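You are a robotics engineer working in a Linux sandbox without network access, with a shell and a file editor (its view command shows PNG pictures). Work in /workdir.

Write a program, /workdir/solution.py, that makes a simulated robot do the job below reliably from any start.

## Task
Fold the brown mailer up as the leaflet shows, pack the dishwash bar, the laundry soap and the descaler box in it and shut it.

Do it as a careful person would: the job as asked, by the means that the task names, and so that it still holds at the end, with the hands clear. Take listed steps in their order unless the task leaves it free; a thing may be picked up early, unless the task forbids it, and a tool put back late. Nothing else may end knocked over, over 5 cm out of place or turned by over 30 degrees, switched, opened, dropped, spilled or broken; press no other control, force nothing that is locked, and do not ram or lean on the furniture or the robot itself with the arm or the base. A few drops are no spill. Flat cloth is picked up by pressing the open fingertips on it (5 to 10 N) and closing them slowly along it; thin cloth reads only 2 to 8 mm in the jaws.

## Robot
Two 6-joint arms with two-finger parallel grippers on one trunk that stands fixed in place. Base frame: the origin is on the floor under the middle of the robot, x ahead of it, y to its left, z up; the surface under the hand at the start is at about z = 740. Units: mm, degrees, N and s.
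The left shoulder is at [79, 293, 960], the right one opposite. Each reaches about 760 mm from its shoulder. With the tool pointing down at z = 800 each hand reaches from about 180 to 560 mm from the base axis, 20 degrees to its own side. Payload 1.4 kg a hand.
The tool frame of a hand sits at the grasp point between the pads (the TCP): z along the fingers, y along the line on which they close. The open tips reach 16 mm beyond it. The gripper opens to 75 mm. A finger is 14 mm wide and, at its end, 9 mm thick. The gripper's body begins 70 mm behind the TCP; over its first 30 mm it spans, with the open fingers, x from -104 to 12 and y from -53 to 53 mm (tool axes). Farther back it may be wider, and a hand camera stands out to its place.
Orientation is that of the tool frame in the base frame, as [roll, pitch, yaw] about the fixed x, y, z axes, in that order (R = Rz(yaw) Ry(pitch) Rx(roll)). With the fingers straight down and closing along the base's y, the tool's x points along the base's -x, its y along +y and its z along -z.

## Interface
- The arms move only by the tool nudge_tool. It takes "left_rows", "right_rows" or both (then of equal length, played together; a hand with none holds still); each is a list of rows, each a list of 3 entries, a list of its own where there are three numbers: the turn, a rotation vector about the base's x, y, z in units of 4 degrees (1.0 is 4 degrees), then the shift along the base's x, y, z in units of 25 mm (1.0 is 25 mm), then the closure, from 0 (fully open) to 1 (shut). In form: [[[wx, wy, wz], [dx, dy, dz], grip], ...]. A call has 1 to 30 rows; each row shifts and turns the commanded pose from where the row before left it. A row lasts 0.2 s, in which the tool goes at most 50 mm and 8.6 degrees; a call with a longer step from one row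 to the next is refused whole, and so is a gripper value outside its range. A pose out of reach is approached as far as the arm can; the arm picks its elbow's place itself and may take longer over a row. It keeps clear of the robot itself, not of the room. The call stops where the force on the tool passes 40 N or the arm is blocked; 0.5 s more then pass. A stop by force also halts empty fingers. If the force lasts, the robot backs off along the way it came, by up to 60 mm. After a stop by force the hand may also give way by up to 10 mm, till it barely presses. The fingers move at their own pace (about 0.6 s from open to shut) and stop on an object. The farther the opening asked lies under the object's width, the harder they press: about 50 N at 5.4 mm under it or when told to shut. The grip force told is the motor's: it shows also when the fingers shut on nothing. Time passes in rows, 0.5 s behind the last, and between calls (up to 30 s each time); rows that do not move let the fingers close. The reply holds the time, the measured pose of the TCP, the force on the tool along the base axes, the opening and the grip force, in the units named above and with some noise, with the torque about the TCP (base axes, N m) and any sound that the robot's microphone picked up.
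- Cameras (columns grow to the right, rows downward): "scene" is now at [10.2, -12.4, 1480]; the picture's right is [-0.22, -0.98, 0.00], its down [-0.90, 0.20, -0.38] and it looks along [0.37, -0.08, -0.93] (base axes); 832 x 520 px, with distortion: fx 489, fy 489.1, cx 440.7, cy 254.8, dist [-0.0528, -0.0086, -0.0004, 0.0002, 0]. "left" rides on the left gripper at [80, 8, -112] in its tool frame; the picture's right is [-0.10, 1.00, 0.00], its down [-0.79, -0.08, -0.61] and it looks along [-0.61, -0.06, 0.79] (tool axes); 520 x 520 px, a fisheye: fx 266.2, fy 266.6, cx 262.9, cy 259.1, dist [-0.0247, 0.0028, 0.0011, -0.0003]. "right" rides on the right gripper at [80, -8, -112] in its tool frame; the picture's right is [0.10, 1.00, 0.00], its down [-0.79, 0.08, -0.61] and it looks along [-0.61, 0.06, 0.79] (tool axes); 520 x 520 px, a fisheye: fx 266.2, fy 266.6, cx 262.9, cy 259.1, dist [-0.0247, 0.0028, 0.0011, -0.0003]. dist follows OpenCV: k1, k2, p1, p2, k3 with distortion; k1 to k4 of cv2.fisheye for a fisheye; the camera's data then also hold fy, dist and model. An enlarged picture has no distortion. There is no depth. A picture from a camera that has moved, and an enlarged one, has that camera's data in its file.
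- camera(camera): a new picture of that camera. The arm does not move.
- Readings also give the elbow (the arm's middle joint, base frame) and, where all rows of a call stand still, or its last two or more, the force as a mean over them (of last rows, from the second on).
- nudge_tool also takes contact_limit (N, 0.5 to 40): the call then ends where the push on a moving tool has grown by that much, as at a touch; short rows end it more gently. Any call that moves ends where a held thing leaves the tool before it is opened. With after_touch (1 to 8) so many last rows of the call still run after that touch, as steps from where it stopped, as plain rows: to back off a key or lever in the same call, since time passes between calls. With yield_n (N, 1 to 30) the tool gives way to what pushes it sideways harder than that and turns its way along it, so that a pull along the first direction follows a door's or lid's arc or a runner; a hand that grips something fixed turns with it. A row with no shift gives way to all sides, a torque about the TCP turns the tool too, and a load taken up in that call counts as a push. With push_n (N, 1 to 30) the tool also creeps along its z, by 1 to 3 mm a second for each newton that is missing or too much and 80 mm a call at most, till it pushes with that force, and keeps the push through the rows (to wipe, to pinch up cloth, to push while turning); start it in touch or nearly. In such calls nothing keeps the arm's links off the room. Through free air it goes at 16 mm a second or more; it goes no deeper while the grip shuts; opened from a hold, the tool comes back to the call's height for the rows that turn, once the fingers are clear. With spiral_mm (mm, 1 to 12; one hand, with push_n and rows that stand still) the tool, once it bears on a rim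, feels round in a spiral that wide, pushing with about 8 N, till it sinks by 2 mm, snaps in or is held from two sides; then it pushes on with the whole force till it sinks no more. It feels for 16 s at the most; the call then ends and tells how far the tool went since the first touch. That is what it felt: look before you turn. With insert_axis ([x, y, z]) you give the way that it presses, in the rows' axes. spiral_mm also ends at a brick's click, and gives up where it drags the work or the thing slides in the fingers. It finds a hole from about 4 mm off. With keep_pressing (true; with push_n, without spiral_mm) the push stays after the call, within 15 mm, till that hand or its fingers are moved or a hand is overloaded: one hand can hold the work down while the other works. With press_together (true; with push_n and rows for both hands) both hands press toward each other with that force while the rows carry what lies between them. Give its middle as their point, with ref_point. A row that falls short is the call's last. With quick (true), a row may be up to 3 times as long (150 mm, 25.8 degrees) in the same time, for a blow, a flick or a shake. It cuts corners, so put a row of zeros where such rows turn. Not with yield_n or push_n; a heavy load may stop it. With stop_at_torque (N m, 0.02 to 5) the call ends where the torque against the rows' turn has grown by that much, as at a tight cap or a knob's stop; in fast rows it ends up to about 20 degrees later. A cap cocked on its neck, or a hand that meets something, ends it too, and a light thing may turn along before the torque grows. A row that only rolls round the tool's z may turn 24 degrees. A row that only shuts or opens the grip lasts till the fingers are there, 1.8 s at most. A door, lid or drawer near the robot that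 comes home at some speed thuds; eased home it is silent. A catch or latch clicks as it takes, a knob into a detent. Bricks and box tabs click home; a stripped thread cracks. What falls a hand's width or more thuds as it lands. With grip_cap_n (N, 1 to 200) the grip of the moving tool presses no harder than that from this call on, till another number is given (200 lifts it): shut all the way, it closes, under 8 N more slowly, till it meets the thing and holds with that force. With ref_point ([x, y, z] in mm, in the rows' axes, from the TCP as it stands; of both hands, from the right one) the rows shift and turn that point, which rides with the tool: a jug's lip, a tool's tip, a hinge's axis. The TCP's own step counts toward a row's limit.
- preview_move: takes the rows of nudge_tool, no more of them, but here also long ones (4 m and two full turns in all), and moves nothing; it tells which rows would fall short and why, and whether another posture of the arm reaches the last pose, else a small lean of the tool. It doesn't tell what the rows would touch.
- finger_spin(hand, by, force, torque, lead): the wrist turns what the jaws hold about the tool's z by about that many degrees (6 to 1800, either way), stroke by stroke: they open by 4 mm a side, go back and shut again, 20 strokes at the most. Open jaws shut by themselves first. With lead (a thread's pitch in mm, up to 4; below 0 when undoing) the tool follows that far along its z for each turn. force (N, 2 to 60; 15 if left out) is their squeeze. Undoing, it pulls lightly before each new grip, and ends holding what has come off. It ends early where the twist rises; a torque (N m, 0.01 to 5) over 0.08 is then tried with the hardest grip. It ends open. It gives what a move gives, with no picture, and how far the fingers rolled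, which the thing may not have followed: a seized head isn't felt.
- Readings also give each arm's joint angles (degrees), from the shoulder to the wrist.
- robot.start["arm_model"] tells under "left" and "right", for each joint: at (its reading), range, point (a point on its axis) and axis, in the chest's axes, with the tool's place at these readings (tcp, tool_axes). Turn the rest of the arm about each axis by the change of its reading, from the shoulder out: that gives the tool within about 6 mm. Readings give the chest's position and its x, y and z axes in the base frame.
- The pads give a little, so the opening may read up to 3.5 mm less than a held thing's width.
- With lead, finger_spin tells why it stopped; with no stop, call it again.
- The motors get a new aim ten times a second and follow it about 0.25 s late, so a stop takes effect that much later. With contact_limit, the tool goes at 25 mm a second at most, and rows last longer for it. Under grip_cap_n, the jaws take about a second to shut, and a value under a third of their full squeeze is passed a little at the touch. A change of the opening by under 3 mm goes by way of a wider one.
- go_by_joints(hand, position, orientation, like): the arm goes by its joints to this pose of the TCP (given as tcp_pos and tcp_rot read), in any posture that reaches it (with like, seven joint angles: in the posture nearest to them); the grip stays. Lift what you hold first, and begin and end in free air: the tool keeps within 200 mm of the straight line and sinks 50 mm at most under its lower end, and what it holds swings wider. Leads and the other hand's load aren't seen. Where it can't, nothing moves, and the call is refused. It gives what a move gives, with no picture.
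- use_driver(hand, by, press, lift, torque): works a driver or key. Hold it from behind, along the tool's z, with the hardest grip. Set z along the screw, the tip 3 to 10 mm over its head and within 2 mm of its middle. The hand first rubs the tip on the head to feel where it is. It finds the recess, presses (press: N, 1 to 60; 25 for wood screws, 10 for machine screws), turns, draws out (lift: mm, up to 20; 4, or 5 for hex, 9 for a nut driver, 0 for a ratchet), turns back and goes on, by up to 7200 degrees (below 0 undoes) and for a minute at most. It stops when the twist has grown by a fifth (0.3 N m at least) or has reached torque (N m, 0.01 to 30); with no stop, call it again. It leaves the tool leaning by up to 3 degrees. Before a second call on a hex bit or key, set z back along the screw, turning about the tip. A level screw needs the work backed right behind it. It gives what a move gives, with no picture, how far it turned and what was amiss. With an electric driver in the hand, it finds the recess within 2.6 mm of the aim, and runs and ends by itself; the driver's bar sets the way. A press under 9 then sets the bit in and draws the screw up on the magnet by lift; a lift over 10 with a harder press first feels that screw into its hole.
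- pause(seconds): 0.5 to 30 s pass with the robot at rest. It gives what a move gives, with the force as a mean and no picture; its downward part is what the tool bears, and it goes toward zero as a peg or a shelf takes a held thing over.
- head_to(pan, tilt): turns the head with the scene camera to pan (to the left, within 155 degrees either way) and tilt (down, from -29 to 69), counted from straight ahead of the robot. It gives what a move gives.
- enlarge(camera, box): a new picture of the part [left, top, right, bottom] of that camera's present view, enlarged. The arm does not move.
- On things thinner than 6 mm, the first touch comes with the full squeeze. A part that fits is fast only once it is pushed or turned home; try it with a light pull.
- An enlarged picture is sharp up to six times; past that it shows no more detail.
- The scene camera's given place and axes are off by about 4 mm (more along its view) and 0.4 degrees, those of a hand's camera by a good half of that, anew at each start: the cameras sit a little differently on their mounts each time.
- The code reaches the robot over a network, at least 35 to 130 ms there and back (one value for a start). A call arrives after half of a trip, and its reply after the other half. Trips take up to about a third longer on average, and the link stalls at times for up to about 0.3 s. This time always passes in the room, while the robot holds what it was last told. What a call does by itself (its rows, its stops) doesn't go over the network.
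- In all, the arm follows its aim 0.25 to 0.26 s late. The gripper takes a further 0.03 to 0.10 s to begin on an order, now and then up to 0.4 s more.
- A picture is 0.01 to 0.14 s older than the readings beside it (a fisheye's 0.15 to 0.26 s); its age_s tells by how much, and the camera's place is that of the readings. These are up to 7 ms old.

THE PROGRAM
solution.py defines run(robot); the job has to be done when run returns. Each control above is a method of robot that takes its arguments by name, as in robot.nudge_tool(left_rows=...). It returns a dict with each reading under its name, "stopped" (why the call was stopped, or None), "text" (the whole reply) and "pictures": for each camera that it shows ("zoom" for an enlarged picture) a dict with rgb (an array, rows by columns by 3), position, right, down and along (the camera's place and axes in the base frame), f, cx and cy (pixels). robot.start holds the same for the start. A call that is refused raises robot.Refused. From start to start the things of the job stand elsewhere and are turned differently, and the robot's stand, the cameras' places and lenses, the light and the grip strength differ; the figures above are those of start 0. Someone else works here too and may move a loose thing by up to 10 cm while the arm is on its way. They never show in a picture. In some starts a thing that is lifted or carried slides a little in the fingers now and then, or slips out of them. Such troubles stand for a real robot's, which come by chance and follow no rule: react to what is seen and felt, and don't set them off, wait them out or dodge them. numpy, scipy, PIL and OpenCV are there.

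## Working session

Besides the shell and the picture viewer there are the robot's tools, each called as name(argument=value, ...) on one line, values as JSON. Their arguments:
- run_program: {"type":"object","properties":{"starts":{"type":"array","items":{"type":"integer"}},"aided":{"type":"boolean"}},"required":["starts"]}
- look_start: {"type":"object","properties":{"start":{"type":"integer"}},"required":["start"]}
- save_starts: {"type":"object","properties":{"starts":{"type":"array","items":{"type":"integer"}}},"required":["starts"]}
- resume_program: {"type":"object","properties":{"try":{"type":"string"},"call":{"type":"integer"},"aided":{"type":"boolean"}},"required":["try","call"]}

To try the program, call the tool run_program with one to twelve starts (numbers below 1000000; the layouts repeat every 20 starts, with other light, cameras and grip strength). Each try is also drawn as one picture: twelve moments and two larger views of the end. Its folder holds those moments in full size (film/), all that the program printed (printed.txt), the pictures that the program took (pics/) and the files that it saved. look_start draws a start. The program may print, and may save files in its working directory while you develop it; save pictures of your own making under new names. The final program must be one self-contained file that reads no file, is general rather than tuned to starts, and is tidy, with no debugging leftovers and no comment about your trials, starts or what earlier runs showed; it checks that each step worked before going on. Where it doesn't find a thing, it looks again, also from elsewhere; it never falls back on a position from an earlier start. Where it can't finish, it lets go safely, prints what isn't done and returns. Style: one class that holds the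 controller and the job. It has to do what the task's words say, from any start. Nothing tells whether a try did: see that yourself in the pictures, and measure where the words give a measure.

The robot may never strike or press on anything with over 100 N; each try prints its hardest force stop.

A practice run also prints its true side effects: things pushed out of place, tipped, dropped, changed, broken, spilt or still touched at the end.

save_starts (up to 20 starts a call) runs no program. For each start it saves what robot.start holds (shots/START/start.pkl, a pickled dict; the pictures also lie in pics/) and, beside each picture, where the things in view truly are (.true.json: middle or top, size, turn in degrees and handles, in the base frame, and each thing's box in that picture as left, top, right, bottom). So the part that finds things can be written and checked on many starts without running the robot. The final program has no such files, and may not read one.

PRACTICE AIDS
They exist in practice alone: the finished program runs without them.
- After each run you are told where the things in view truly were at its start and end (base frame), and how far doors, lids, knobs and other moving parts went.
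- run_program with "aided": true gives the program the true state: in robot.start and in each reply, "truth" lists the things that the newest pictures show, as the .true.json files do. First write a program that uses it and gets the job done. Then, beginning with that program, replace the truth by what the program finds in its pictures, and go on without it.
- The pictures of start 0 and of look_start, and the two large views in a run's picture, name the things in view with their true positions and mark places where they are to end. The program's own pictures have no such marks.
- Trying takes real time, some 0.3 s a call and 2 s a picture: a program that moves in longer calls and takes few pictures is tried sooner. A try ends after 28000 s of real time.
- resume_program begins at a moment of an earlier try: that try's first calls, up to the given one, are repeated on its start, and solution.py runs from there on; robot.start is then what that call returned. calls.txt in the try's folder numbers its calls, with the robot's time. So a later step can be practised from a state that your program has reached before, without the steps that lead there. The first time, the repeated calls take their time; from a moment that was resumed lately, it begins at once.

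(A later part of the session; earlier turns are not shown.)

View /workdir/tmp/all0.png

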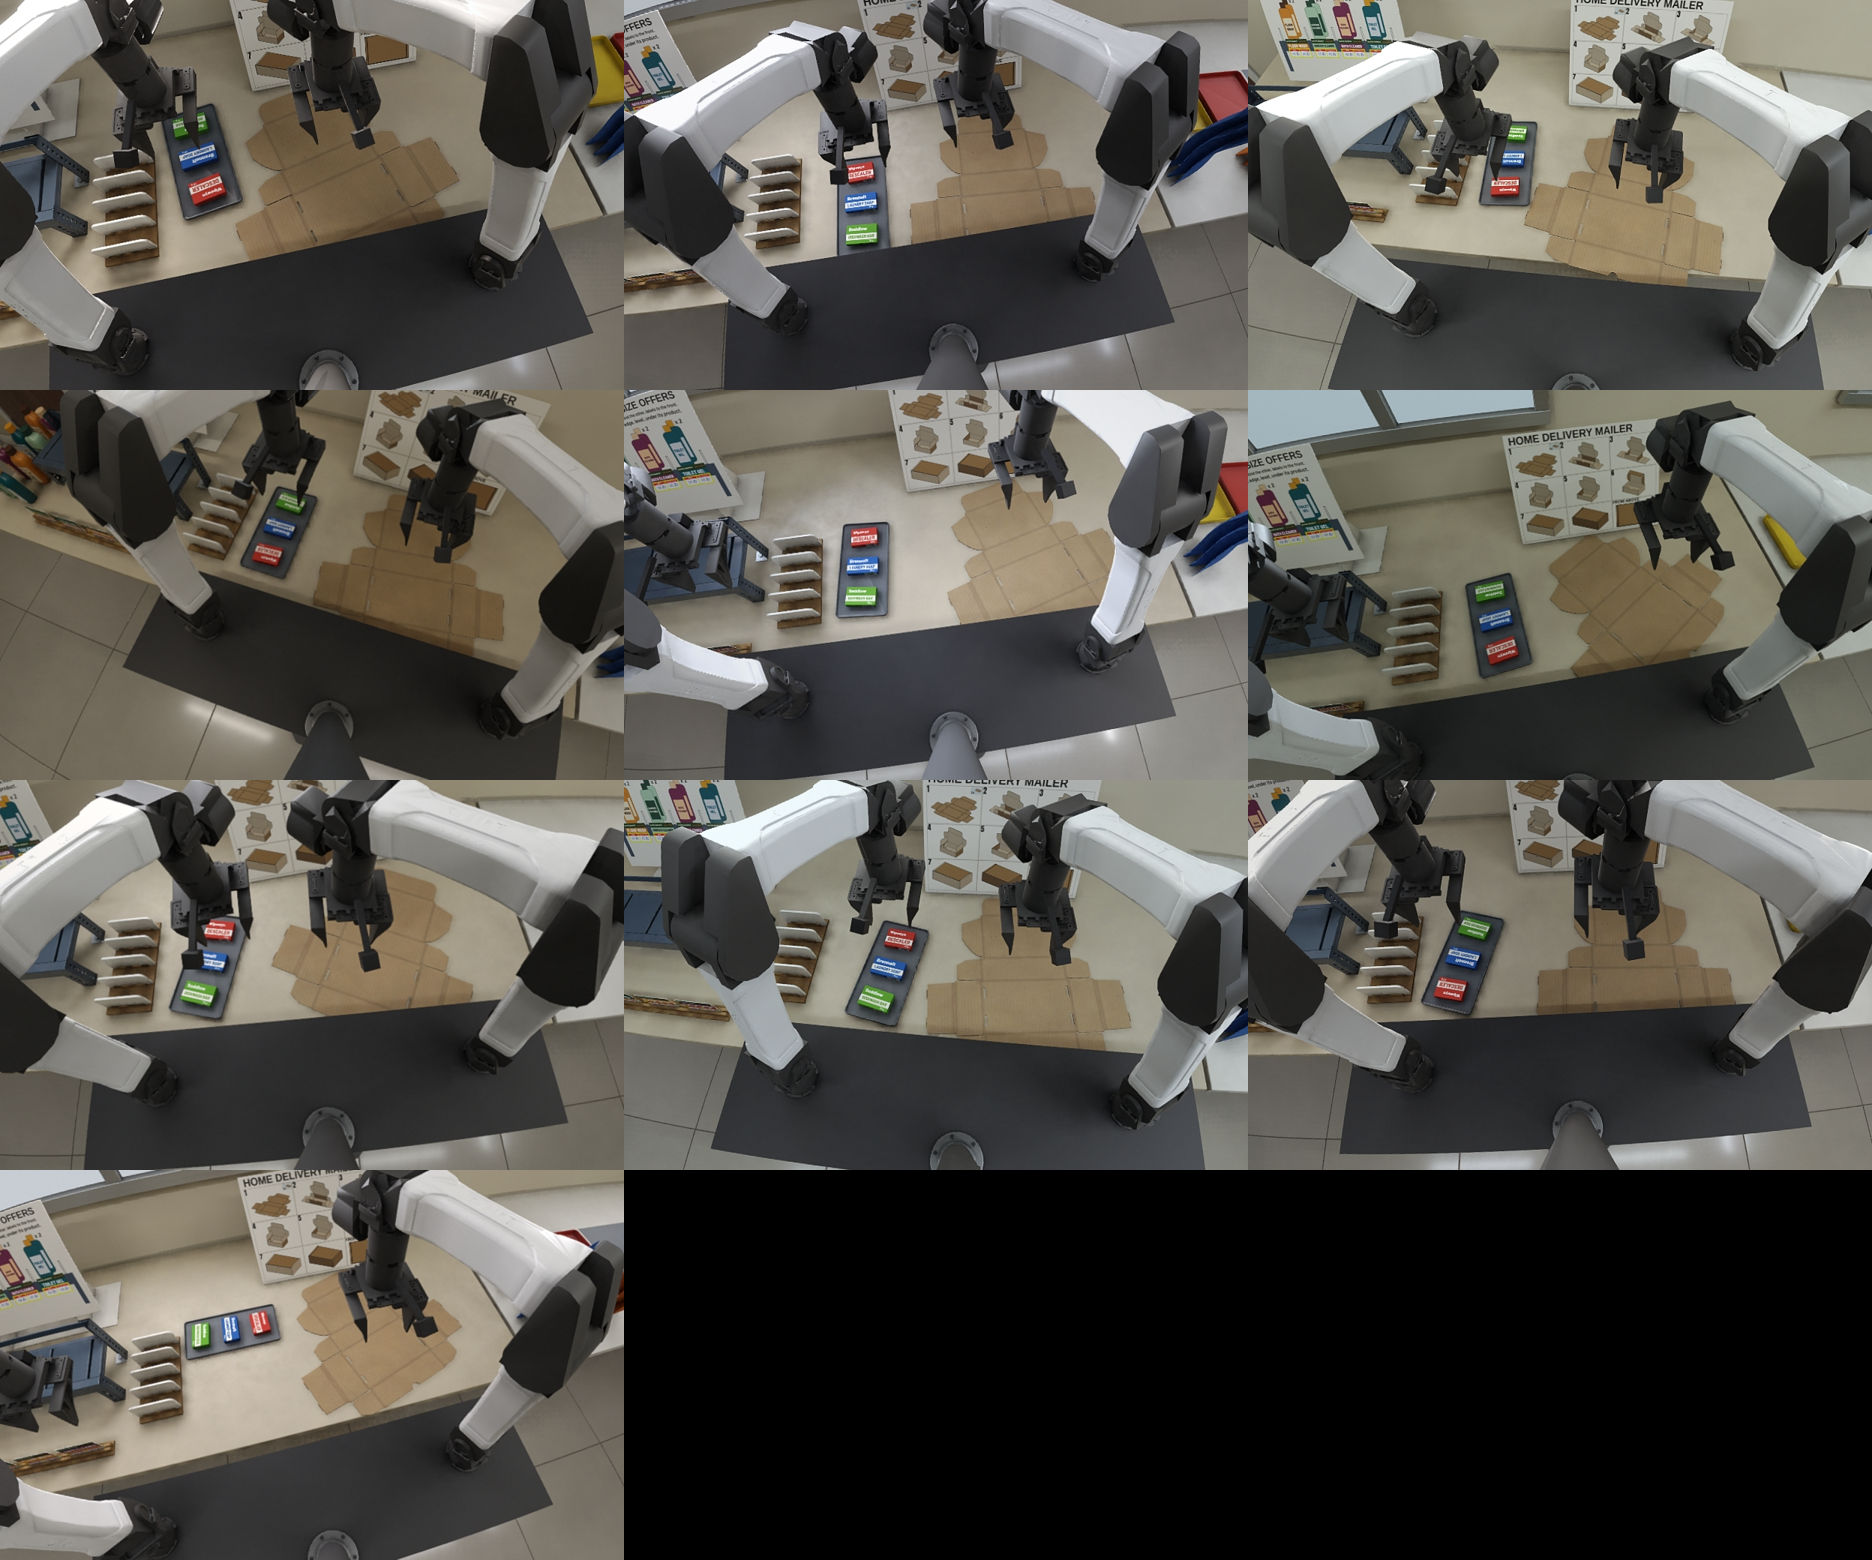

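View /workdir/tmp/all1.png

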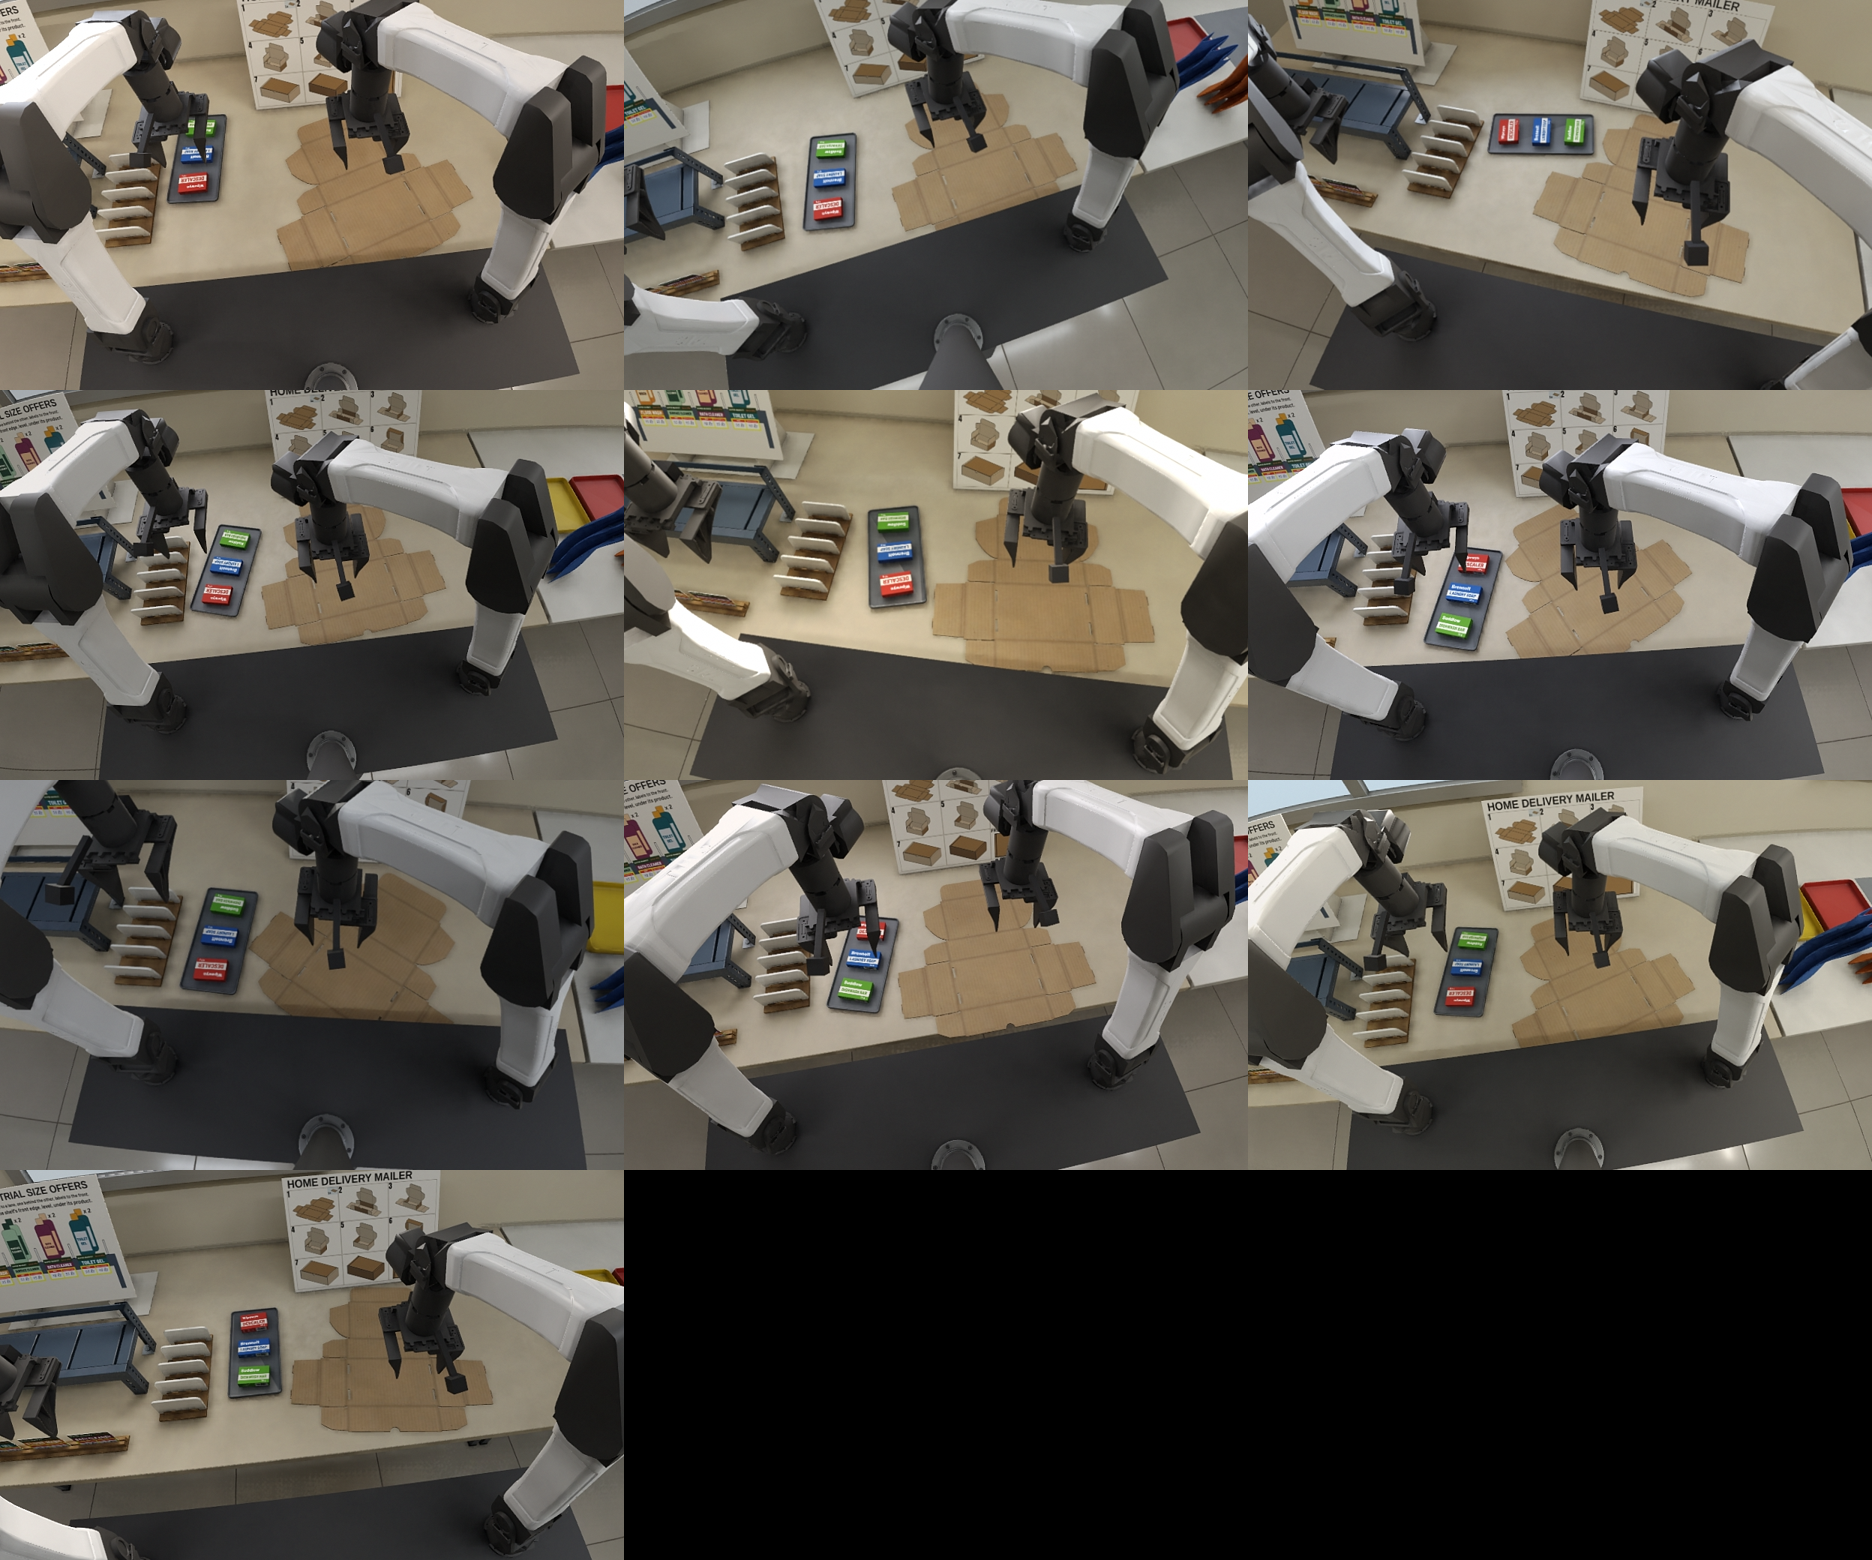

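```bash
cd /workdir; python3 -c "
import json,pickle
for i in range(20):
    T={}
    for c in ['scene','right','left']:
        for t in json.load(open(f'shots/{i}/pics/000_{c}.true.json'))['things']: T.setdefault(t['name'],t)
    print(i, [(n.replace('brown mailer','M'),T[n].get('centre'),T[n].get('size'),T[n].get('yaw')) for n in ['brown mailer','dishwash bar','laundry soap','descaler box','picking tray'] if n in T])
    print('    ',[n for n in T if 'mailer' not in n and n not in ['dishwash bar','laundry soap','descaler box','picking tray']], sum('mailer' in n for n in T))
"; python3 -c "import numpy,scipy,cv2,PIL;print(numpy.__version__,scipy.__version__,cv2.__version__)"; python3 -c "import matplotlib"; python3 -c "import mujoco"; which gcc g++
```

```text
0 [('M', [272.0, -117.0, 741.0], [216.0, 133.0, 3.0], -77.0), ('dishwash bar', [530.0, 202.0, 752.0], [75.0, 48.0, 17.0], 95.0), ('laundry soap', [446.0, 189.0, 752.0], [80.0, 45.0, 16.0], 98.0), ('descaler box', [362.0, 177.0, 752.0], [70.0, 50.0, 16.0], 102.0), ('picking tray', [446.0, 189.0, 745.0], [130.0, 270.0, 10.0], 98.0)]
     ['shelf divider'] 9
1 [('M', [221.0, -178.0, 741.0], [216.0, 133.0, 3.0], -94.0), ('dishwash bar', [232.0, 182.0, 752.0], [75.0, 48.0, 17.0], -95.0), ('laundry soap', [317.0, 180.0, 752.0], [80.0, 45.0, 16.0], -91.0), ('descaler box', [402.0, 178.0, 752.0], [70.0, 50.0, 16.0], -88.0), ('picking tray', [317.0, 180.0, 745.0], [130.0, 270.0, 10.0], -91.0)]
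     [] 12
2 [('M', [325.0, -84.0, 741.0], [216.0, 133.0, 3.0], -100.0), ('dishwash bar', [571.0, 236.0, 752.0], [75.0, 48.0, 17.0], 91.0), ('laundry soap', [486.0, 230.0, 752.0], [80.0, 45.0, 16.0], 94.0), ('descaler box', [402.0, 225.0, 752.0], [70.0, 50.0, 16.0], 97.0), ('picking tray', [486.0, 230.0, 745.0], [130.0, 270.0, 10.0], 94.0)]
     ['shelf divider'] 10
3 [('M', [286.0, -107.0, 741.0], [216.0, 133.0, 3.0], -83.0), ('dishwash bar', [458.0, 279.0, 752.0], [75.0, 48.0, 17.0], 86.0), ('laundry soap', [373.0, 280.0, 752.0], [80.0, 45.0, 16.0], 89.0), ('descaler box', [288.0, 281.0, 752.0], [70.0, 50.0, 16.0], 93.0), ('picking tray', [373.0, 280.0, 745.0], [130.0, 270.0, 10.0], 89.0)]
     [] 12
4 [('M', [285.0, -275.0, 741.0], [216.0, 133.0, 3.0], -74.0), ('dishwash bar', [292.0, 187.0, 752.0], [75.0, 48.0, 17.0], -98.0), ('laundry soap', [377.0, 180.0, 752.0], [80.0, 45.0, 16.0], -95.0), ('descaler box', [462.0, 173.0, 752.0], [70.0, 50.0, 16.0], -91.0)]
     ['shelf divider', 'bath cleaner card', 'divider holder'] 6
5 [('M', [302.0, -256.0, 741.0], [216.0, 133.0, 3.0], -55.0), ('dishwash bar', [449.0, 157.0, 752.0], [75.0, 48.0, 17.0], 95.0), ('laundry soap', [365.0, 145.0, 752.0], [80.0, 45.0, 16.0], 98.0), ('descaler box', [281.0, 133.0, 752.0], [70.0, 50.0, 16.0], 102.0)]
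     ['shelf divider', 'bath cleaner card', 'divider holder', 'floor wash card'] 5
6 [('M', [282.0, -136.0, 741.0], [216.0, 133.0, 3.0], -116.0), ('dishwash bar', [270.0, 276.0, 752.0], [75.0, 48.0, 17.0], -108.0), ('laundry soap', [352.0, 254.0, 752.0], [80.0, 45.0, 16.0], -105.0), ('descaler box', [434.0, 232.0, 752.0], [70.0, 50.0, 16.0], -102.0), ('picking tray', [352.0, 254.0, 745.0], [130.0, 270.0, 10.0], -105.0)]
     [] 12
7 [('M', [284.0, -142.0, 741.0], [216.0, 133.0, 3.0], -83.0), ('dishwash bar', [263.0, 218.0, 752.0], [75.0, 48.0, 17.0], -104.0), ('laundry soap', [346.0, 203.0, 752.0], [80.0, 45.0, 16.0], -100.0), ('descaler box', [430.0, 188.0, 752.0], [70.0, 50.0, 16.0], -97.0), ('picking tray', [346.0, 203.0, 745.0], [130.0, 270.0, 10.0], -100.0)]
     [] 12
8 [('M', [235.0, -159.0, 741.0], [216.0, 133.0, 3.0], -92.0), ('dishwash bar', [427.0, 243.0, 752.0], [75.0, 48.0, 17.0], 70.0), ('laundry soap', [345.0, 267.0, 752.0], [80.0, 45.0, 16.0], 74.0), ('descaler box', [263.0, 291.0, 752.0], [70.0, 50.0, 16.0], 77.0), ('picking tray', [345.0, 267.0, 745.0], [130.0, 270.0, 10.0], 74.0)]
     ['shelf divider'] 9
9 [('M', [383.0, -268.0, 741.0], [216.0, 133.0, 3.0], -71.0), ('dishwash bar', [559.0, 227.0, 752.0], [75.0, 48.0, 17.0], 176.0), ('laundry soap', [558.0, 142.0, 752.0], [80.0, 45.0, 16.0], 180.0), ('descaler box', [558.0, 57.0, 752.0], [70.0, 50.0, 16.0], -177.0)]
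     ['bath cleaner card', 'shelf divider', 'floor wash card', 'divider holder'] 7
10 [('M', [306.0, -153.0, 741.0], [216.0, 133.0, 3.0], -72.0), ('dishwash bar', [605.0, 286.0, 752.0], [75.0, 48.0, 17.0], 83.0), ('laundry soap', [520.0, 291.0, 752.0], [80.0, 45.0, 16.0], 87.0), ('descaler box', [435.0, 296.0, 752.0], [70.0, 50.0, 16.0], 90.0), ('picking tray', [520.0, 291.0, 745.0], [130.0, 270.0, 10.0], 87.0)]
     ['shelf divider'] 8
11 [('M', [285.0, -186.0, 741.0], [216.0, 133.0, 3.0], -88.0), ('dishwash bar', [494.0, 184.0, 752.0], [75.0, 48.0, 17.0], 74.0), ('laundry soap', [411.0, 202.0, 752.0], [80.0, 45.0, 16.0], 78.0), ('descaler box', [328.0, 220.0, 752.0], [70.0, 50.0, 16.0], 81.0)]
     ['shelf divider', 'bath cleaner card'] 10
12 [('M', [376.0, -54.0, 741.0], [216.0, 133.0, 3.0], -97.0), ('dishwash bar', [590.0, 147.0, 752.0], [75.0, 48.0, 17.0], 8.0), ('laundry soap', [572.0, 230.0, 752.0], [80.0, 45.0, 16.0], 12.0), ('descaler box', [555.0, 313.0, 752.0], [70.0, 50.0, 16.0], 15.0)]
     ['bath cleaner card', 'shelf divider', 'floor wash card', 'card holder', 'divider holder'] 6
13 [('M', [332.0, -106.0, 741.0], [216.0, 133.0, 3.0], -83.0), ('dishwash bar', [513.0, 208.0, 752.0], [75.0, 48.0, 17.0], 72.0), ('laundry soap', [431.0, 230.0, 752.0], [80.0, 45.0, 16.0], 75.0), ('descaler box', [349.0, 252.0, 752.0], [70.0, 50.0, 16.0], 78.0), ('picking tray', [431.0, 230.0, 745.0], [130.0, 270.0, 10.0], 75.0)]
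     ['shelf divider', 'divider holder'] 7
14 [('M', [324.0, -141.0, 741.0], [216.0, 133.0, 3.0], -85.0), ('dishwash bar', [511.0, 231.0, 752.0], [75.0, 48.0, 17.0], 101.0), ('laundry soap', [428.0, 210.0, 752.0], [80.0, 45.0, 16.0], 104.0), ('descaler box', [346.0, 190.0, 752.0], [70.0, 50.0, 16.0], 107.0)]
     ['bath cleaner card', 'shelf divider'] 10
15 [('M', [320.0, -86.0, 741.0], [216.0, 133.0, 3.0], -61.0), ('dishwash bar', [274.0, 273.0, 752.0], [75.0, 48.0, 17.0], -105.0), ('laundry soap', [357.0, 256.0, 752.0], [80.0, 45.0, 16.0], -102.0), ('descaler box', [440.0, 239.0, 752.0], [70.0, 50.0, 16.0], -98.0), ('picking tray', [357.0, 256.0, 745.0], [130.0, 270.0, 10.0], -102.0)]
     ['shelf divider'] 10
16 [('M', [271.0, -28.0, 741.0], [216.0, 133.0, 3.0], -122.0), ('dishwash bar', [453.0, 269.0, 752.0], [75.0, 48.0, 17.0], 83.0), ('laundry soap', [368.0, 275.0, 752.0], [80.0, 45.0, 16.0], 86.0), ('descaler box', [283.0, 280.0, 752.0], [70.0, 50.0, 16.0], 90.0)]
     ['shelf divider'] 11
17 [('M', [333.0, -169.0, 741.0], [216.0, 133.0, 3.0], -89.0), ('dishwash bar', [358.0, 175.0, 752.0], [75.0, 48.0, 17.0], -110.0), ('laundry soap', [439.0, 151.0, 752.0], [80.0, 45.0, 16.0], -107.0), ('descaler box', [520.0, 127.0, 752.0], [70.0, 50.0, 16.0], -103.0)]
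     [] 13
18 [('M', [266.0, -117.0, 741.0], [216.0, 133.0, 3.0], -72.0), ('dishwash bar', [509.0, 225.0, 752.0], [75.0, 48.0, 17.0], 76.0), ('laundry soap', [426.0, 241.0, 752.0], [80.0, 45.0, 16.0], 79.0), ('descaler box', [342.0, 257.0, 752.0], [70.0, 50.0, 16.0], 83.0), ('picking tray', [426.0, 241.0, 745.0], [130.0, 270.0, 10.0], 79.0)]
     [] 12
19 [('M', [432.0, -200.0, 741.0], [216.0, 133.0, 3.0], -97.0), ('dishwash bar', [481.0, 129.0, 752.0], [75.0, 48.0, 17.0], -93.0), ('laundry soap', [566.0, 129.0, 752.0], [80.0, 45.0, 16.0], -90.0), ('descaler box', [651.0, 130.0, 752.0], [70.0, 50.0, 16.0], -86.0)]
     ['bath cleaner card', 'floor wash card', 'shelf divider'] 10
2.3.5 1.16.1 4.12.0Traceback (most recent call last):
  File "<string>", line 1, in <module>
    import matplotlib
ModuleNotFoundError: No module named 'matplotlib'
which: no gcc in (/usr/local/sbin:/usr/local/bin:/usr/sbin:/usr/bin:/sbin:/bin)
which: no g++ in (/usr/local/sbin:/usr/local/bin:/usr/sbin:/usr/bin:/sbin:/bin)
```

```bash
cd /workdir; python3 -c "import mujoco; print(mujoco.__version__)"; python3 -c "
import pkgutil; print(sorted(m.name for m in pkgutil.iter_modules() if 'site-packages' in str(m.module_finder)))"
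cat > solution.py <<'E'
import numpy as np, pickle
def run(robot):
    r=robot.start
    def go(l,rt,n=12):
        nonlocal r
        dl=(np.array(l)-r['left_tcp_pos'])/25/n; dr=(np.array(rt)-r['right_tcp_pos'])/25/n
        r=robot.nudge_tool(left_rows=[[[0,0,0],dl.tolist(),0]]*n,right_rows=[[[0,0,0],dr.tolist(),0]]*n)
        print(r['text']); print(list(r['pictures'])); print(r.keys())
    go([300,480,1000],[250,-520,1000],15)
    r2=robot.head_to(pan=-10,tilt=50)
    print(r2['text'])
    p=robot.camera(camera='scene')
    print(p['text']); print(p.get('truth'))
    def proj(c,P):
        d=np.array(P)-c['position']; z=d@c['along']; return c['cx']+c['f']*d@c['right']/z, c['cy']+c['f']*d@c['down']/z
    c=p['pictures']['scene']
    u,v=proj(c,[760,-200,830])
    print(u,v)
    z=robot.enlarge(camera='scene',box=[int(u-140),int(v-90),int(u+140),int(v+90)])
    print(z['text'],{k:v for k,v in z['pictures']['zoom'].items() if k!='rgb'},z['pictures']['zoom']['rgb'].shape)
    for du in (-55,55):
      for dv in (-40,40):
        robot.enlarge(camera='scene',box=[int(u+du-70),int(v+dv-45),int(u+du+70),int(v+dv+45)])
    robot.head_to(pan=-20,tilt=60)
    c=robot.camera(camera='scene')['pictures']['scene']
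    u,v=proj(c,[520,-200,740])
    z=robot.enlarge(camera='scene',box=[int(u-200),int(v-140),int(u+200),int(v+160)])
    print(z['text'],z['pictures']['zoom']['rgb'].shape)
    for du in (-75,75):
      for dv in (-70,10,90):
        robot.enlarge(camera='scene',box=[int(u+du-85),int(v+dv-53),int(u+du+85),int(v+dv+53)])
E
```

```text
3.10.0
['OpenGL', 'PIL', 'absl', 'etils', 'fsspec', 'glfw', 'importlib_resources', 'mujoco', 'numpy', 'scipy', 'typing_extensions', 'zipp']
```

run_program(starts=[19], aided=true)

```text
start 19: the program ran to its end; ended at 7 s after 17 calls; force stops 0; side effects: none; picture: runs/003_start19/film.png
truly, at the start (base frame, mm): brown mailer middle [432.0, -200.0, 741.0], turned -97.0 degrees; dishwash bar middle [481.0, 129.0, 752.0], turned -93.0 degrees; brown mailer inside top [436.0, -201.0, 743.0], turned -97.0 degrees; laundry soap middle [566.0, 129.0, 752.0], turned -90.0 degrees; descaler box middle [651.0, 130.0, 752.0], turned -86.0 degrees; brown mailer front wall middle [335.0, -188.0, 741.0], turned to 0.0 degrees (shut 90.0, open 0.0); bath cleaner card middle [346.0, 474.0, 778.0], turned -90.0 degrees; brown mailer right front ear middle [320.0, -322.0, 741.0], turned to -0.0 degrees (shut 90.0, open 0.0); brown mailer left front ear middle [353.0, -54.0, 741.0], turned to -0.0 degrees (shut 90.0, open 0.0); brown mailer right outer wall middle [415.0, -339.0, 741.0], turned to 0.0 degrees (shut 90.0, open 0.0); floor wash card middle [346.0, 586.0, 778.0], turned -90.0 degrees; brown mailer left outer wall middle [450.0, -61.0, 741.0], turned to 0.0 degrees (shut 90.0, open 0.0); brown mailer right wall top middle [411.0, -374.0, 741.0], turned to 0.0 degrees (shut 90.0, open 0.0); brown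 mailer back wall middle [530.0, -212.0, 741.0], turned to -0.0 degrees (shut 90.0, open 0.0); shelf divider middle [410.0, 297.0, 775.0], turned 0.0 degrees; brown mailer left wall top middle [454.0, -27.0, 741.0], turned to 0.0 degrees (shut 90.0, open 0.0)
truly, at the end (base frame, mm): brown mailer middle [432.0, -200.0, 741.0], turned -97.0 degrees; dishwash bar middle [481.0, 129.0, 752.0], turned -93.0 degrees; brown mailer inside top [436.0, -201.0, 743.0], turned -97.0 degrees; laundry soap middle [566.0, 129.0, 752.0], turned -90.0 degrees; descaler box middle [651.0, 130.0, 752.0], turned -86.0 degrees; bath cleaner card middle [346.0, 474.0, 778.0], turned -90.0 degrees; floor wash card middle [346.0, 586.0, 778.0], turned -90.0 degrees; card holder middle [345.0, 642.0, 750.0], turned -90.0 degrees; shelf divider middle [410.0, 297.0, 775.0], turned 0.0 degrees; toilet gel card middle [346.0, 698.0, 778.0], turned -90.0 degrees; shelf divider middle [460.0, 297.0, 775.0], turned 0.0 degrees; brown mailer right inner wall middle [406.0, -408.0, 741.0], turned to 0.0 degrees (shut 90.0, open 0.0); brown mailer right front ear middle [320.0, -322.0, 741.0], turned to -0.0 degrees (shut 90.0, open 0.0); brown mailer right wall top middle [411.0, -374.0, 741.0], turned to 0.0 degrees (shut 90.0, open 0.0); shelf divider middle [510.0, 297.0, 775.0], turned 0.0 degrees; brown mailer right outer wall middle [415.0, -339.0, 741.0], turned to 0.0 degrees (shut 90.0, open 0.0)
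truly, parts that move: brown mailer front wall turns from 90 (shut) to 0 (open) degrees: 0 at the start, 0 to 0 on the way, 0 at the end; brown mailer right front ear turns from 90 (shut) to 0 (open) degrees: -0 at the start, -0 to -0 on the way, -0 at the end; brown mailer left front ear turns from 90 (shut) to 0 (open) degrees: -0 at the start, -0 to -0 on the way, -0 at the end; brown mailer right outer wall turns from 90 (shut) to 0 (open) degrees: 0 at the start, 0 to 0 on the way, 0 at the end; brown mailer left outer wall turns from 90 (shut) to 0 (open) degrees: 0 at the start, 0 to 0 on the way, 0 at the end; brown mailer right wall top turns from 90 (shut) to 0 (open) degrees: 0 at the start, 0 to 0 on the way, 0 at the end; brown mailer back wall turns from 90 (shut) to 0 (open) degrees: -0 at the start, -0 to -0 on the way, -0 at the end; brown mailer left wall top turns from 90 (shut) to 0 (open) degrees: 0 at the start, 0 to 0 on the way, 0 at the end
centre': [566.0, 129.0, 752.0], 'size': [80.0, 45.0, 16.0], 'yaw': -90.0, 'tilt': 0, 'foot_top_z': [744.0, 760.0]}, {'name': 'descaler box', 'centre': [651.0, 130.0, 752.0], 'size': [70.0, 50.0, 16.0], 'yaw': -86.0, 'tilt': 0, 'foot_top_z': [744.0, 760.0]}, {'name': 'bath cleaner card', 'centre': [346.0, 474.0, 778.0], 'size': [90.0, 64.0, 1.0], 'yaw': -90.0, 'tilt': 89, 'foot_top_z': [746.0, 810.0]}, {'name': 'floor wash card', 'centre': [346.0, 586.0, 778.0], 'size': [90.0, 64.0, 1.0], 'yaw': -90.0, 'tilt': 89, 'foot_top_z': [746.0, 810.0]}, {'name': 'card holder', 'centre': [345.0, 642.0, 750.0], 'size': [450.0, 36.0, 20.0], 'yaw': -90.0, 'tilt': 0, 'foot_top_z': [740.0, 760.0]}, {'name': 'shelf divider', 'centre': [410.0, 297.0, 775.0], 'size': [5.0, 111.0, 55.0], 'yaw': 0.0, 'tilt': 0, 'foot_top_z': [748.0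, 803.0]}, {'name': 'toilet gel card', 'centre': [346.0, 698.0, 778.0], 'size': [90.0, 64.0, 1.0], 'yaw': -90.0, 'tilt': 88, 'foot_top_z': [746.0, 810.0]}, {'name': 'shelf divider', 'centre': [460.0, 297.0, 775.0], 'size': [5.0, 111.0, 55.0], 'yaw': 0.0, 'tilt': 0, 'foot_top_z': [748.0, 803.0]}, {'name': 'brown mailer right inner wall', 'centre': [406.0, -408.0, 741.0], 'handles': [[403.0, -431.0, 741.0]], 'moves': 'turns', 'axis': [-0.99, 0.12, 0.0], 'pivot': [410.0, -377.0, 741.0], 'now': 0.0, 'shut_open': [90.0, 0.0]}, {'name': 'brown mailer right front ear', 'centre': [320.0, -322.0, 741.0], 'handles': [[321.0, -347.0, 741.0]], 'moves': 'turns', 'axis': [-0.99, 0.12, 0.0], 'pivot': [321.0, -292.0, 741.0], 'now': -0.0, 'shut_open': [90.0, 0.0]}, {'name': 'brown mailer right wall top', 'centre': [411.0, -374.0, 741.0], 'moves': 'turns', 'axis': [-0.99, 0.12, 0.0], 'pivot': [411.0, -370.0, 741.0], 'now': 0.0, 'shut_open': [90.0, 0.0]}, {'name': 'shelf divider', 'centre': [510.0, 297.0, 775.0], 'size': [5.0, 111.0, 55.0], 'yaw': 0.0, 'tilt': 0, 'foot_top_z': [748.0, 803.0]}, {'name': 'brown mailer right outer wall', 'centre': [415.0, -339.0, 741.0], 'moves': 'turns', 'axis': [-0.99, 0.12, 0.0], 'pivot': [419.0, -308.0, 741.0], 'now': 0.0, 'shut_open': [90.0, 0.0]}]
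467.2021427926093 186.97354135693928
2.85 times; it has an f, cx and cy of its own {'position': array([  30.6,  -13.6, 1501.2]), 'right': array([-0.1746, -0.9846,  0.    ]), 'down': array([-0.7545,  0.1337, -0.6426]), 'along': array([ 0.6327, -0.1122, -0.7662]), 'f': 1335.8, 'cx': 339.5, 'cy': 457.6, 'age_s': 0.025} (518, 832, 3)
1.70 times; it has an f, cx and cy of its own (518, 832, 3)
```

```bash
cd /workdir; ls -R runs/003_start19; head -c 3000 runs/003_start19/printed.txt; cat runs/003_start19/calls.txt
```

```text
runs/003_start19:
calls.txt
film
film.png
pics
printed.txt
solution.py

runs/003_start19/film:
00_0s.png
01_0s.png
02_5s.png
03_5s.png
04_5s.png
05_5s.png
06_7s.png
07_7s.png
08_7s.png
09_7s.png
10_7s.png
11_7s.png

runs/003_start19/pics:
000_left.json
000_left.png
000_right.json
000_right.png
000_scene.json
000_scene.png
003_scene.json
003_scene.png
004_zoom.json
004_zoom.png
005_zoom.json
005_zoom.png
006_zoom.json
006_zoom.png
007_zoom.json
007_zoom.png
008_zoom.json
008_zoom.png
010_scene.json
010_scene.png
011_zoom.json
011_zoom.png
012_zoom.json
012_zoom.png
013_zoom.json
013_zoom.png
014_zoom.json
014_zoom.png
015_zoom.json
015_zoom.png
016_zoom.json
016_zoom.png
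017_zoom.json
017_zoom.png
t: 3.6
left_tcp_pos: [299.9, 481.1, 1000.6]
left_tcp_rot: [179.4, 0.0, -179.8]
left_contact_force: [-1.9, -1.4, -1.1]
left_moment: [0.0, 0.01, -0.02]
left_gripper_width: 74.9
left_finger_force: 0.1
left_joint angles: [-32.3, 14.1, 0.0, 84.0, 81.6, 90.5, -32.1]
left_elbow: [130.7, 343.8, 1214.4]
right_tcp_pos: [249.1, -519.0, 1001.4]
right_tcp_rot: [-179.7, -0.4, 180.0]
right_contact_force: [-2.0, 0.7, -0.9]
right_moment: [-0.02, 0.03, -0.03]
right_gripper_width: 74.6
right_finger_force: 0.0
right_joint angles: [-42.9, 10.7, 0.0, 88.1, 81.3, 90.5, -42.9]
right_elbow: [109.5, -348.3, 1217.7]
left joints allow a turn about the tool's z of: [80.0, -160.0]
right joints allow a turn about the tool's z of: [170.0, -70.0]
chest position: [-0.0, 0.0, 960.0]
chest axes: [[1.0, 0.0, 0.0], [0.0, 1.0, 0.0], [0.0, 0.0, 1.0]]
head pan, tilt: [-6.5, 57.4]
[]
dict_keys(['stopped', 'text', 't', 'left_tcp_pos', 'left_tcp_rot', 'left_contact_force', 'left_moment', 'left_gripper_width', 'left_finger_force', 'left_joint angles', 'left_elbow', 'right_tcp_pos', 'right_tcp_rot', 'right_contact_force', 'right_moment', 'right_gripper_width', 'right_finger_force', 'right_joint angles', 'right_elbow', "left joints allow a turn about the tool's z of", "right joints allow a turn about the tool's z of", 'chest position', 'chest axes', 'head pan, tilt', 'truth', 'pictures'])
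t: 4.8
left_tcp_pos: [300.0, 481.2, 1000.7]
left_tcp_rot: [179.3, 0.0, -179.8]
left_contact_force: [-2.2, -0.5, -0.7]
left_moment: [0.02, 0.01, 0.01]
left_gripper_width: 74.9
left_finger_force: 0.1
left_joint angles: [-32.3, 14.1, 0.0, 84.0, 81.5, 90.5, -32.1]
left_elbow: [130.7, 343.8, 1214.4]
right_tcp_pos: [249.2, -519.5, 1001.8]
right_tcp_rot: [-179.6, -0.4, 179.9]
right_contact_force: [-0.3, 0.9, -1.0]
right_moment: [-0.02, 0.02, -0.01]
right_gripper_width: 74.6
right_finger_force: 0.1
right_joint angles: [-43.0, 10.8, 0.0, 87.9, 81.4, 90.6, -42.9]
right_elbow: [109.5, -348.3, 1217.7]
chest position: [-0.0, 0.0, 960.0]
chest axes: [[1.0, 0.0, 0.0], [0.0, 1.0, 0.0], [0.0, 0.0, 1.0]]
head pan, tilt: [-10.1, 50.0]
taken
[{'name': 'brown mailer', 'centre': [432.0, -200.0, 741.0], 'size': [216.0, 133.0, 3.0], 'yaw': -97.0, 'tilt': 0, 'foot_top_z': [740.0, 743.0]}, {'name': 'dishwash bar', 'centre': [481.0, 129.0, 752.0], 'size': [75.0, 48.0, 17.0], 'yaw': -93.0, 'tilt': 0, 'foot_top_z': [744.0, 761.0]}, {'name': 'brown mailer inside', 'top': [436.0, -201.0, 743.0], 'size': [172.0, 106.0], 'yaw': -97.0}, {'name': 'laundry soap', 'centre': [566.0, 129.0, 752.0], 'size': [80.0, 45.0, 16.0], 'yaw': -90.0, 'tilt': 0, 'foot_top_z': [744.0, 760.0]}, {'name': 'descaler box', 'centre': [651.0, 130.0, 752.0], 'size': [70.0, 50.0, 16.0], 'yaw': -86.0, 'tilt': 0, 'foot_top_z': [744.0, 760.0]}, {'name': 'bath cleaner card', 'centre': [346.0, 474.0, 778.0], 'size': [90.0, 64.0, 1.0], 'yaw': -90.0, 'tilt': 89, 'foot_top_z': [746.0, 810.0]}, {'name': 'floor wash card', 'centre': [346.0, 586.0, 778.0], 'size': [90.0, 64.0, 11 3.6 s nudge_tool
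2 4.8 s head_to
3 4.9 s camera
4 5.1 s enlarge
5 5.2 s enlarge
6 5.3 s enlarge
7 5.4 s enlarge
8 5.5 s enlarge
9 6.7 s head_to
10 6.8 s camera
11 6.9 s enlarge
12 7.0 s enlarge
13 7.1 s enlarge
14 7.2 s enlarge
15 7.3 s enlarge
16 7.4 s enlarge
17 7.5 s enlarge
```

View /workdir/runs/003_start19/film.png

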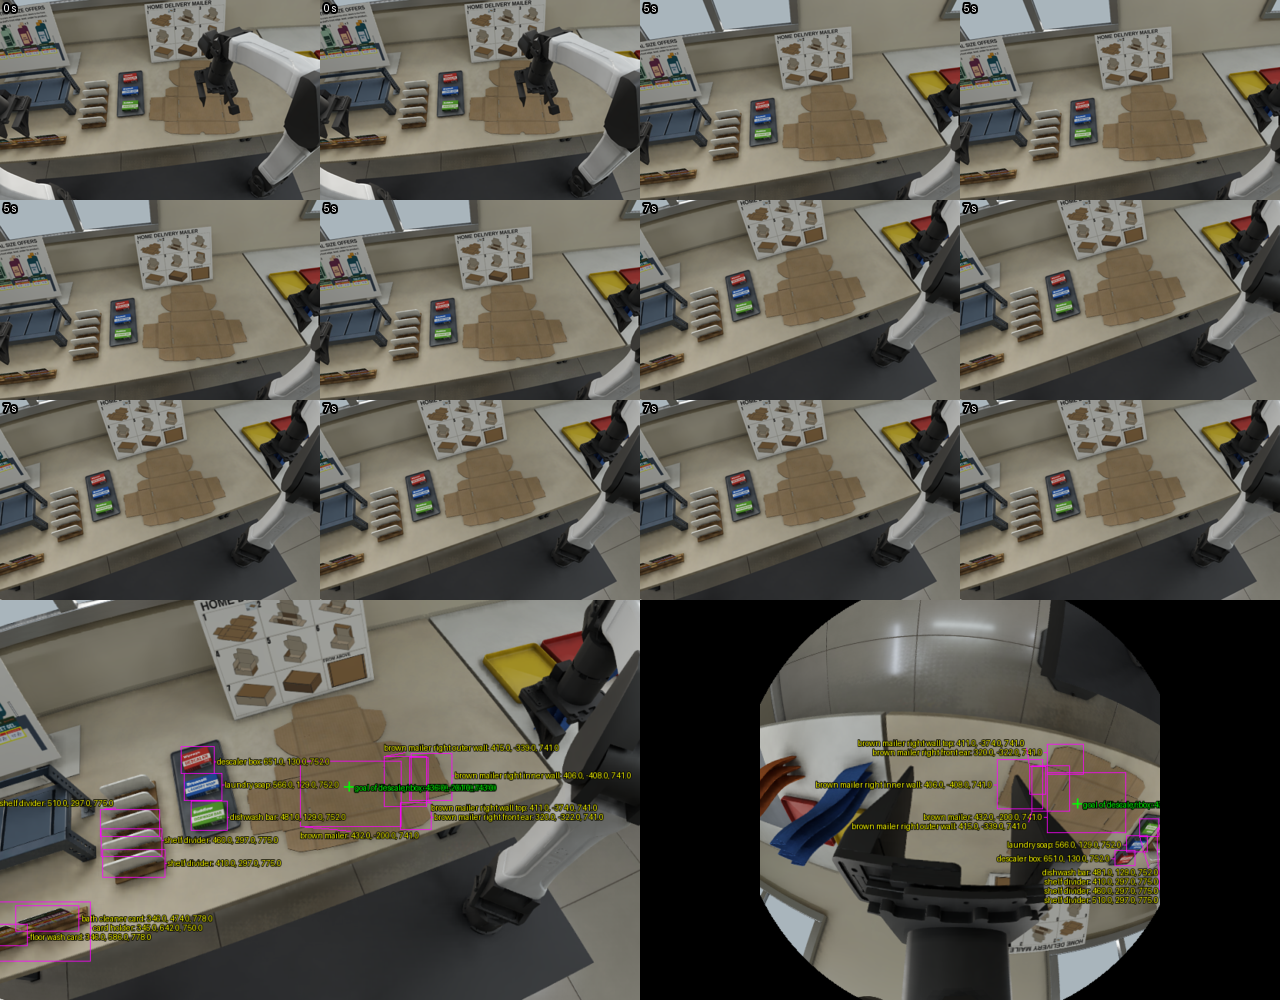

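```bash
cd /workdir; python3 -c "
from PIL import Image
W=Image.new('RGB',(832*2,520*3))
for i,n in enumerate([12,15,13,16,14,17]):
    W.paste(Image.open(f'runs/003_start19/pics/{n:03d}_zoom.png'),((i%2)*832,(i//2)*520))
W.save('tmp/a.png')
W=Image.new('RGB',(832*2,520*2))
for i,n in enumerate([5,7,6,8]):
    W.paste(Image.open(f'runs/003_start19/pics/{n:03d}_zoom.png'),((i%2)*832,(i//2)*520))
W.save('tmp/b.png')
"
```

```text
(no output)
```

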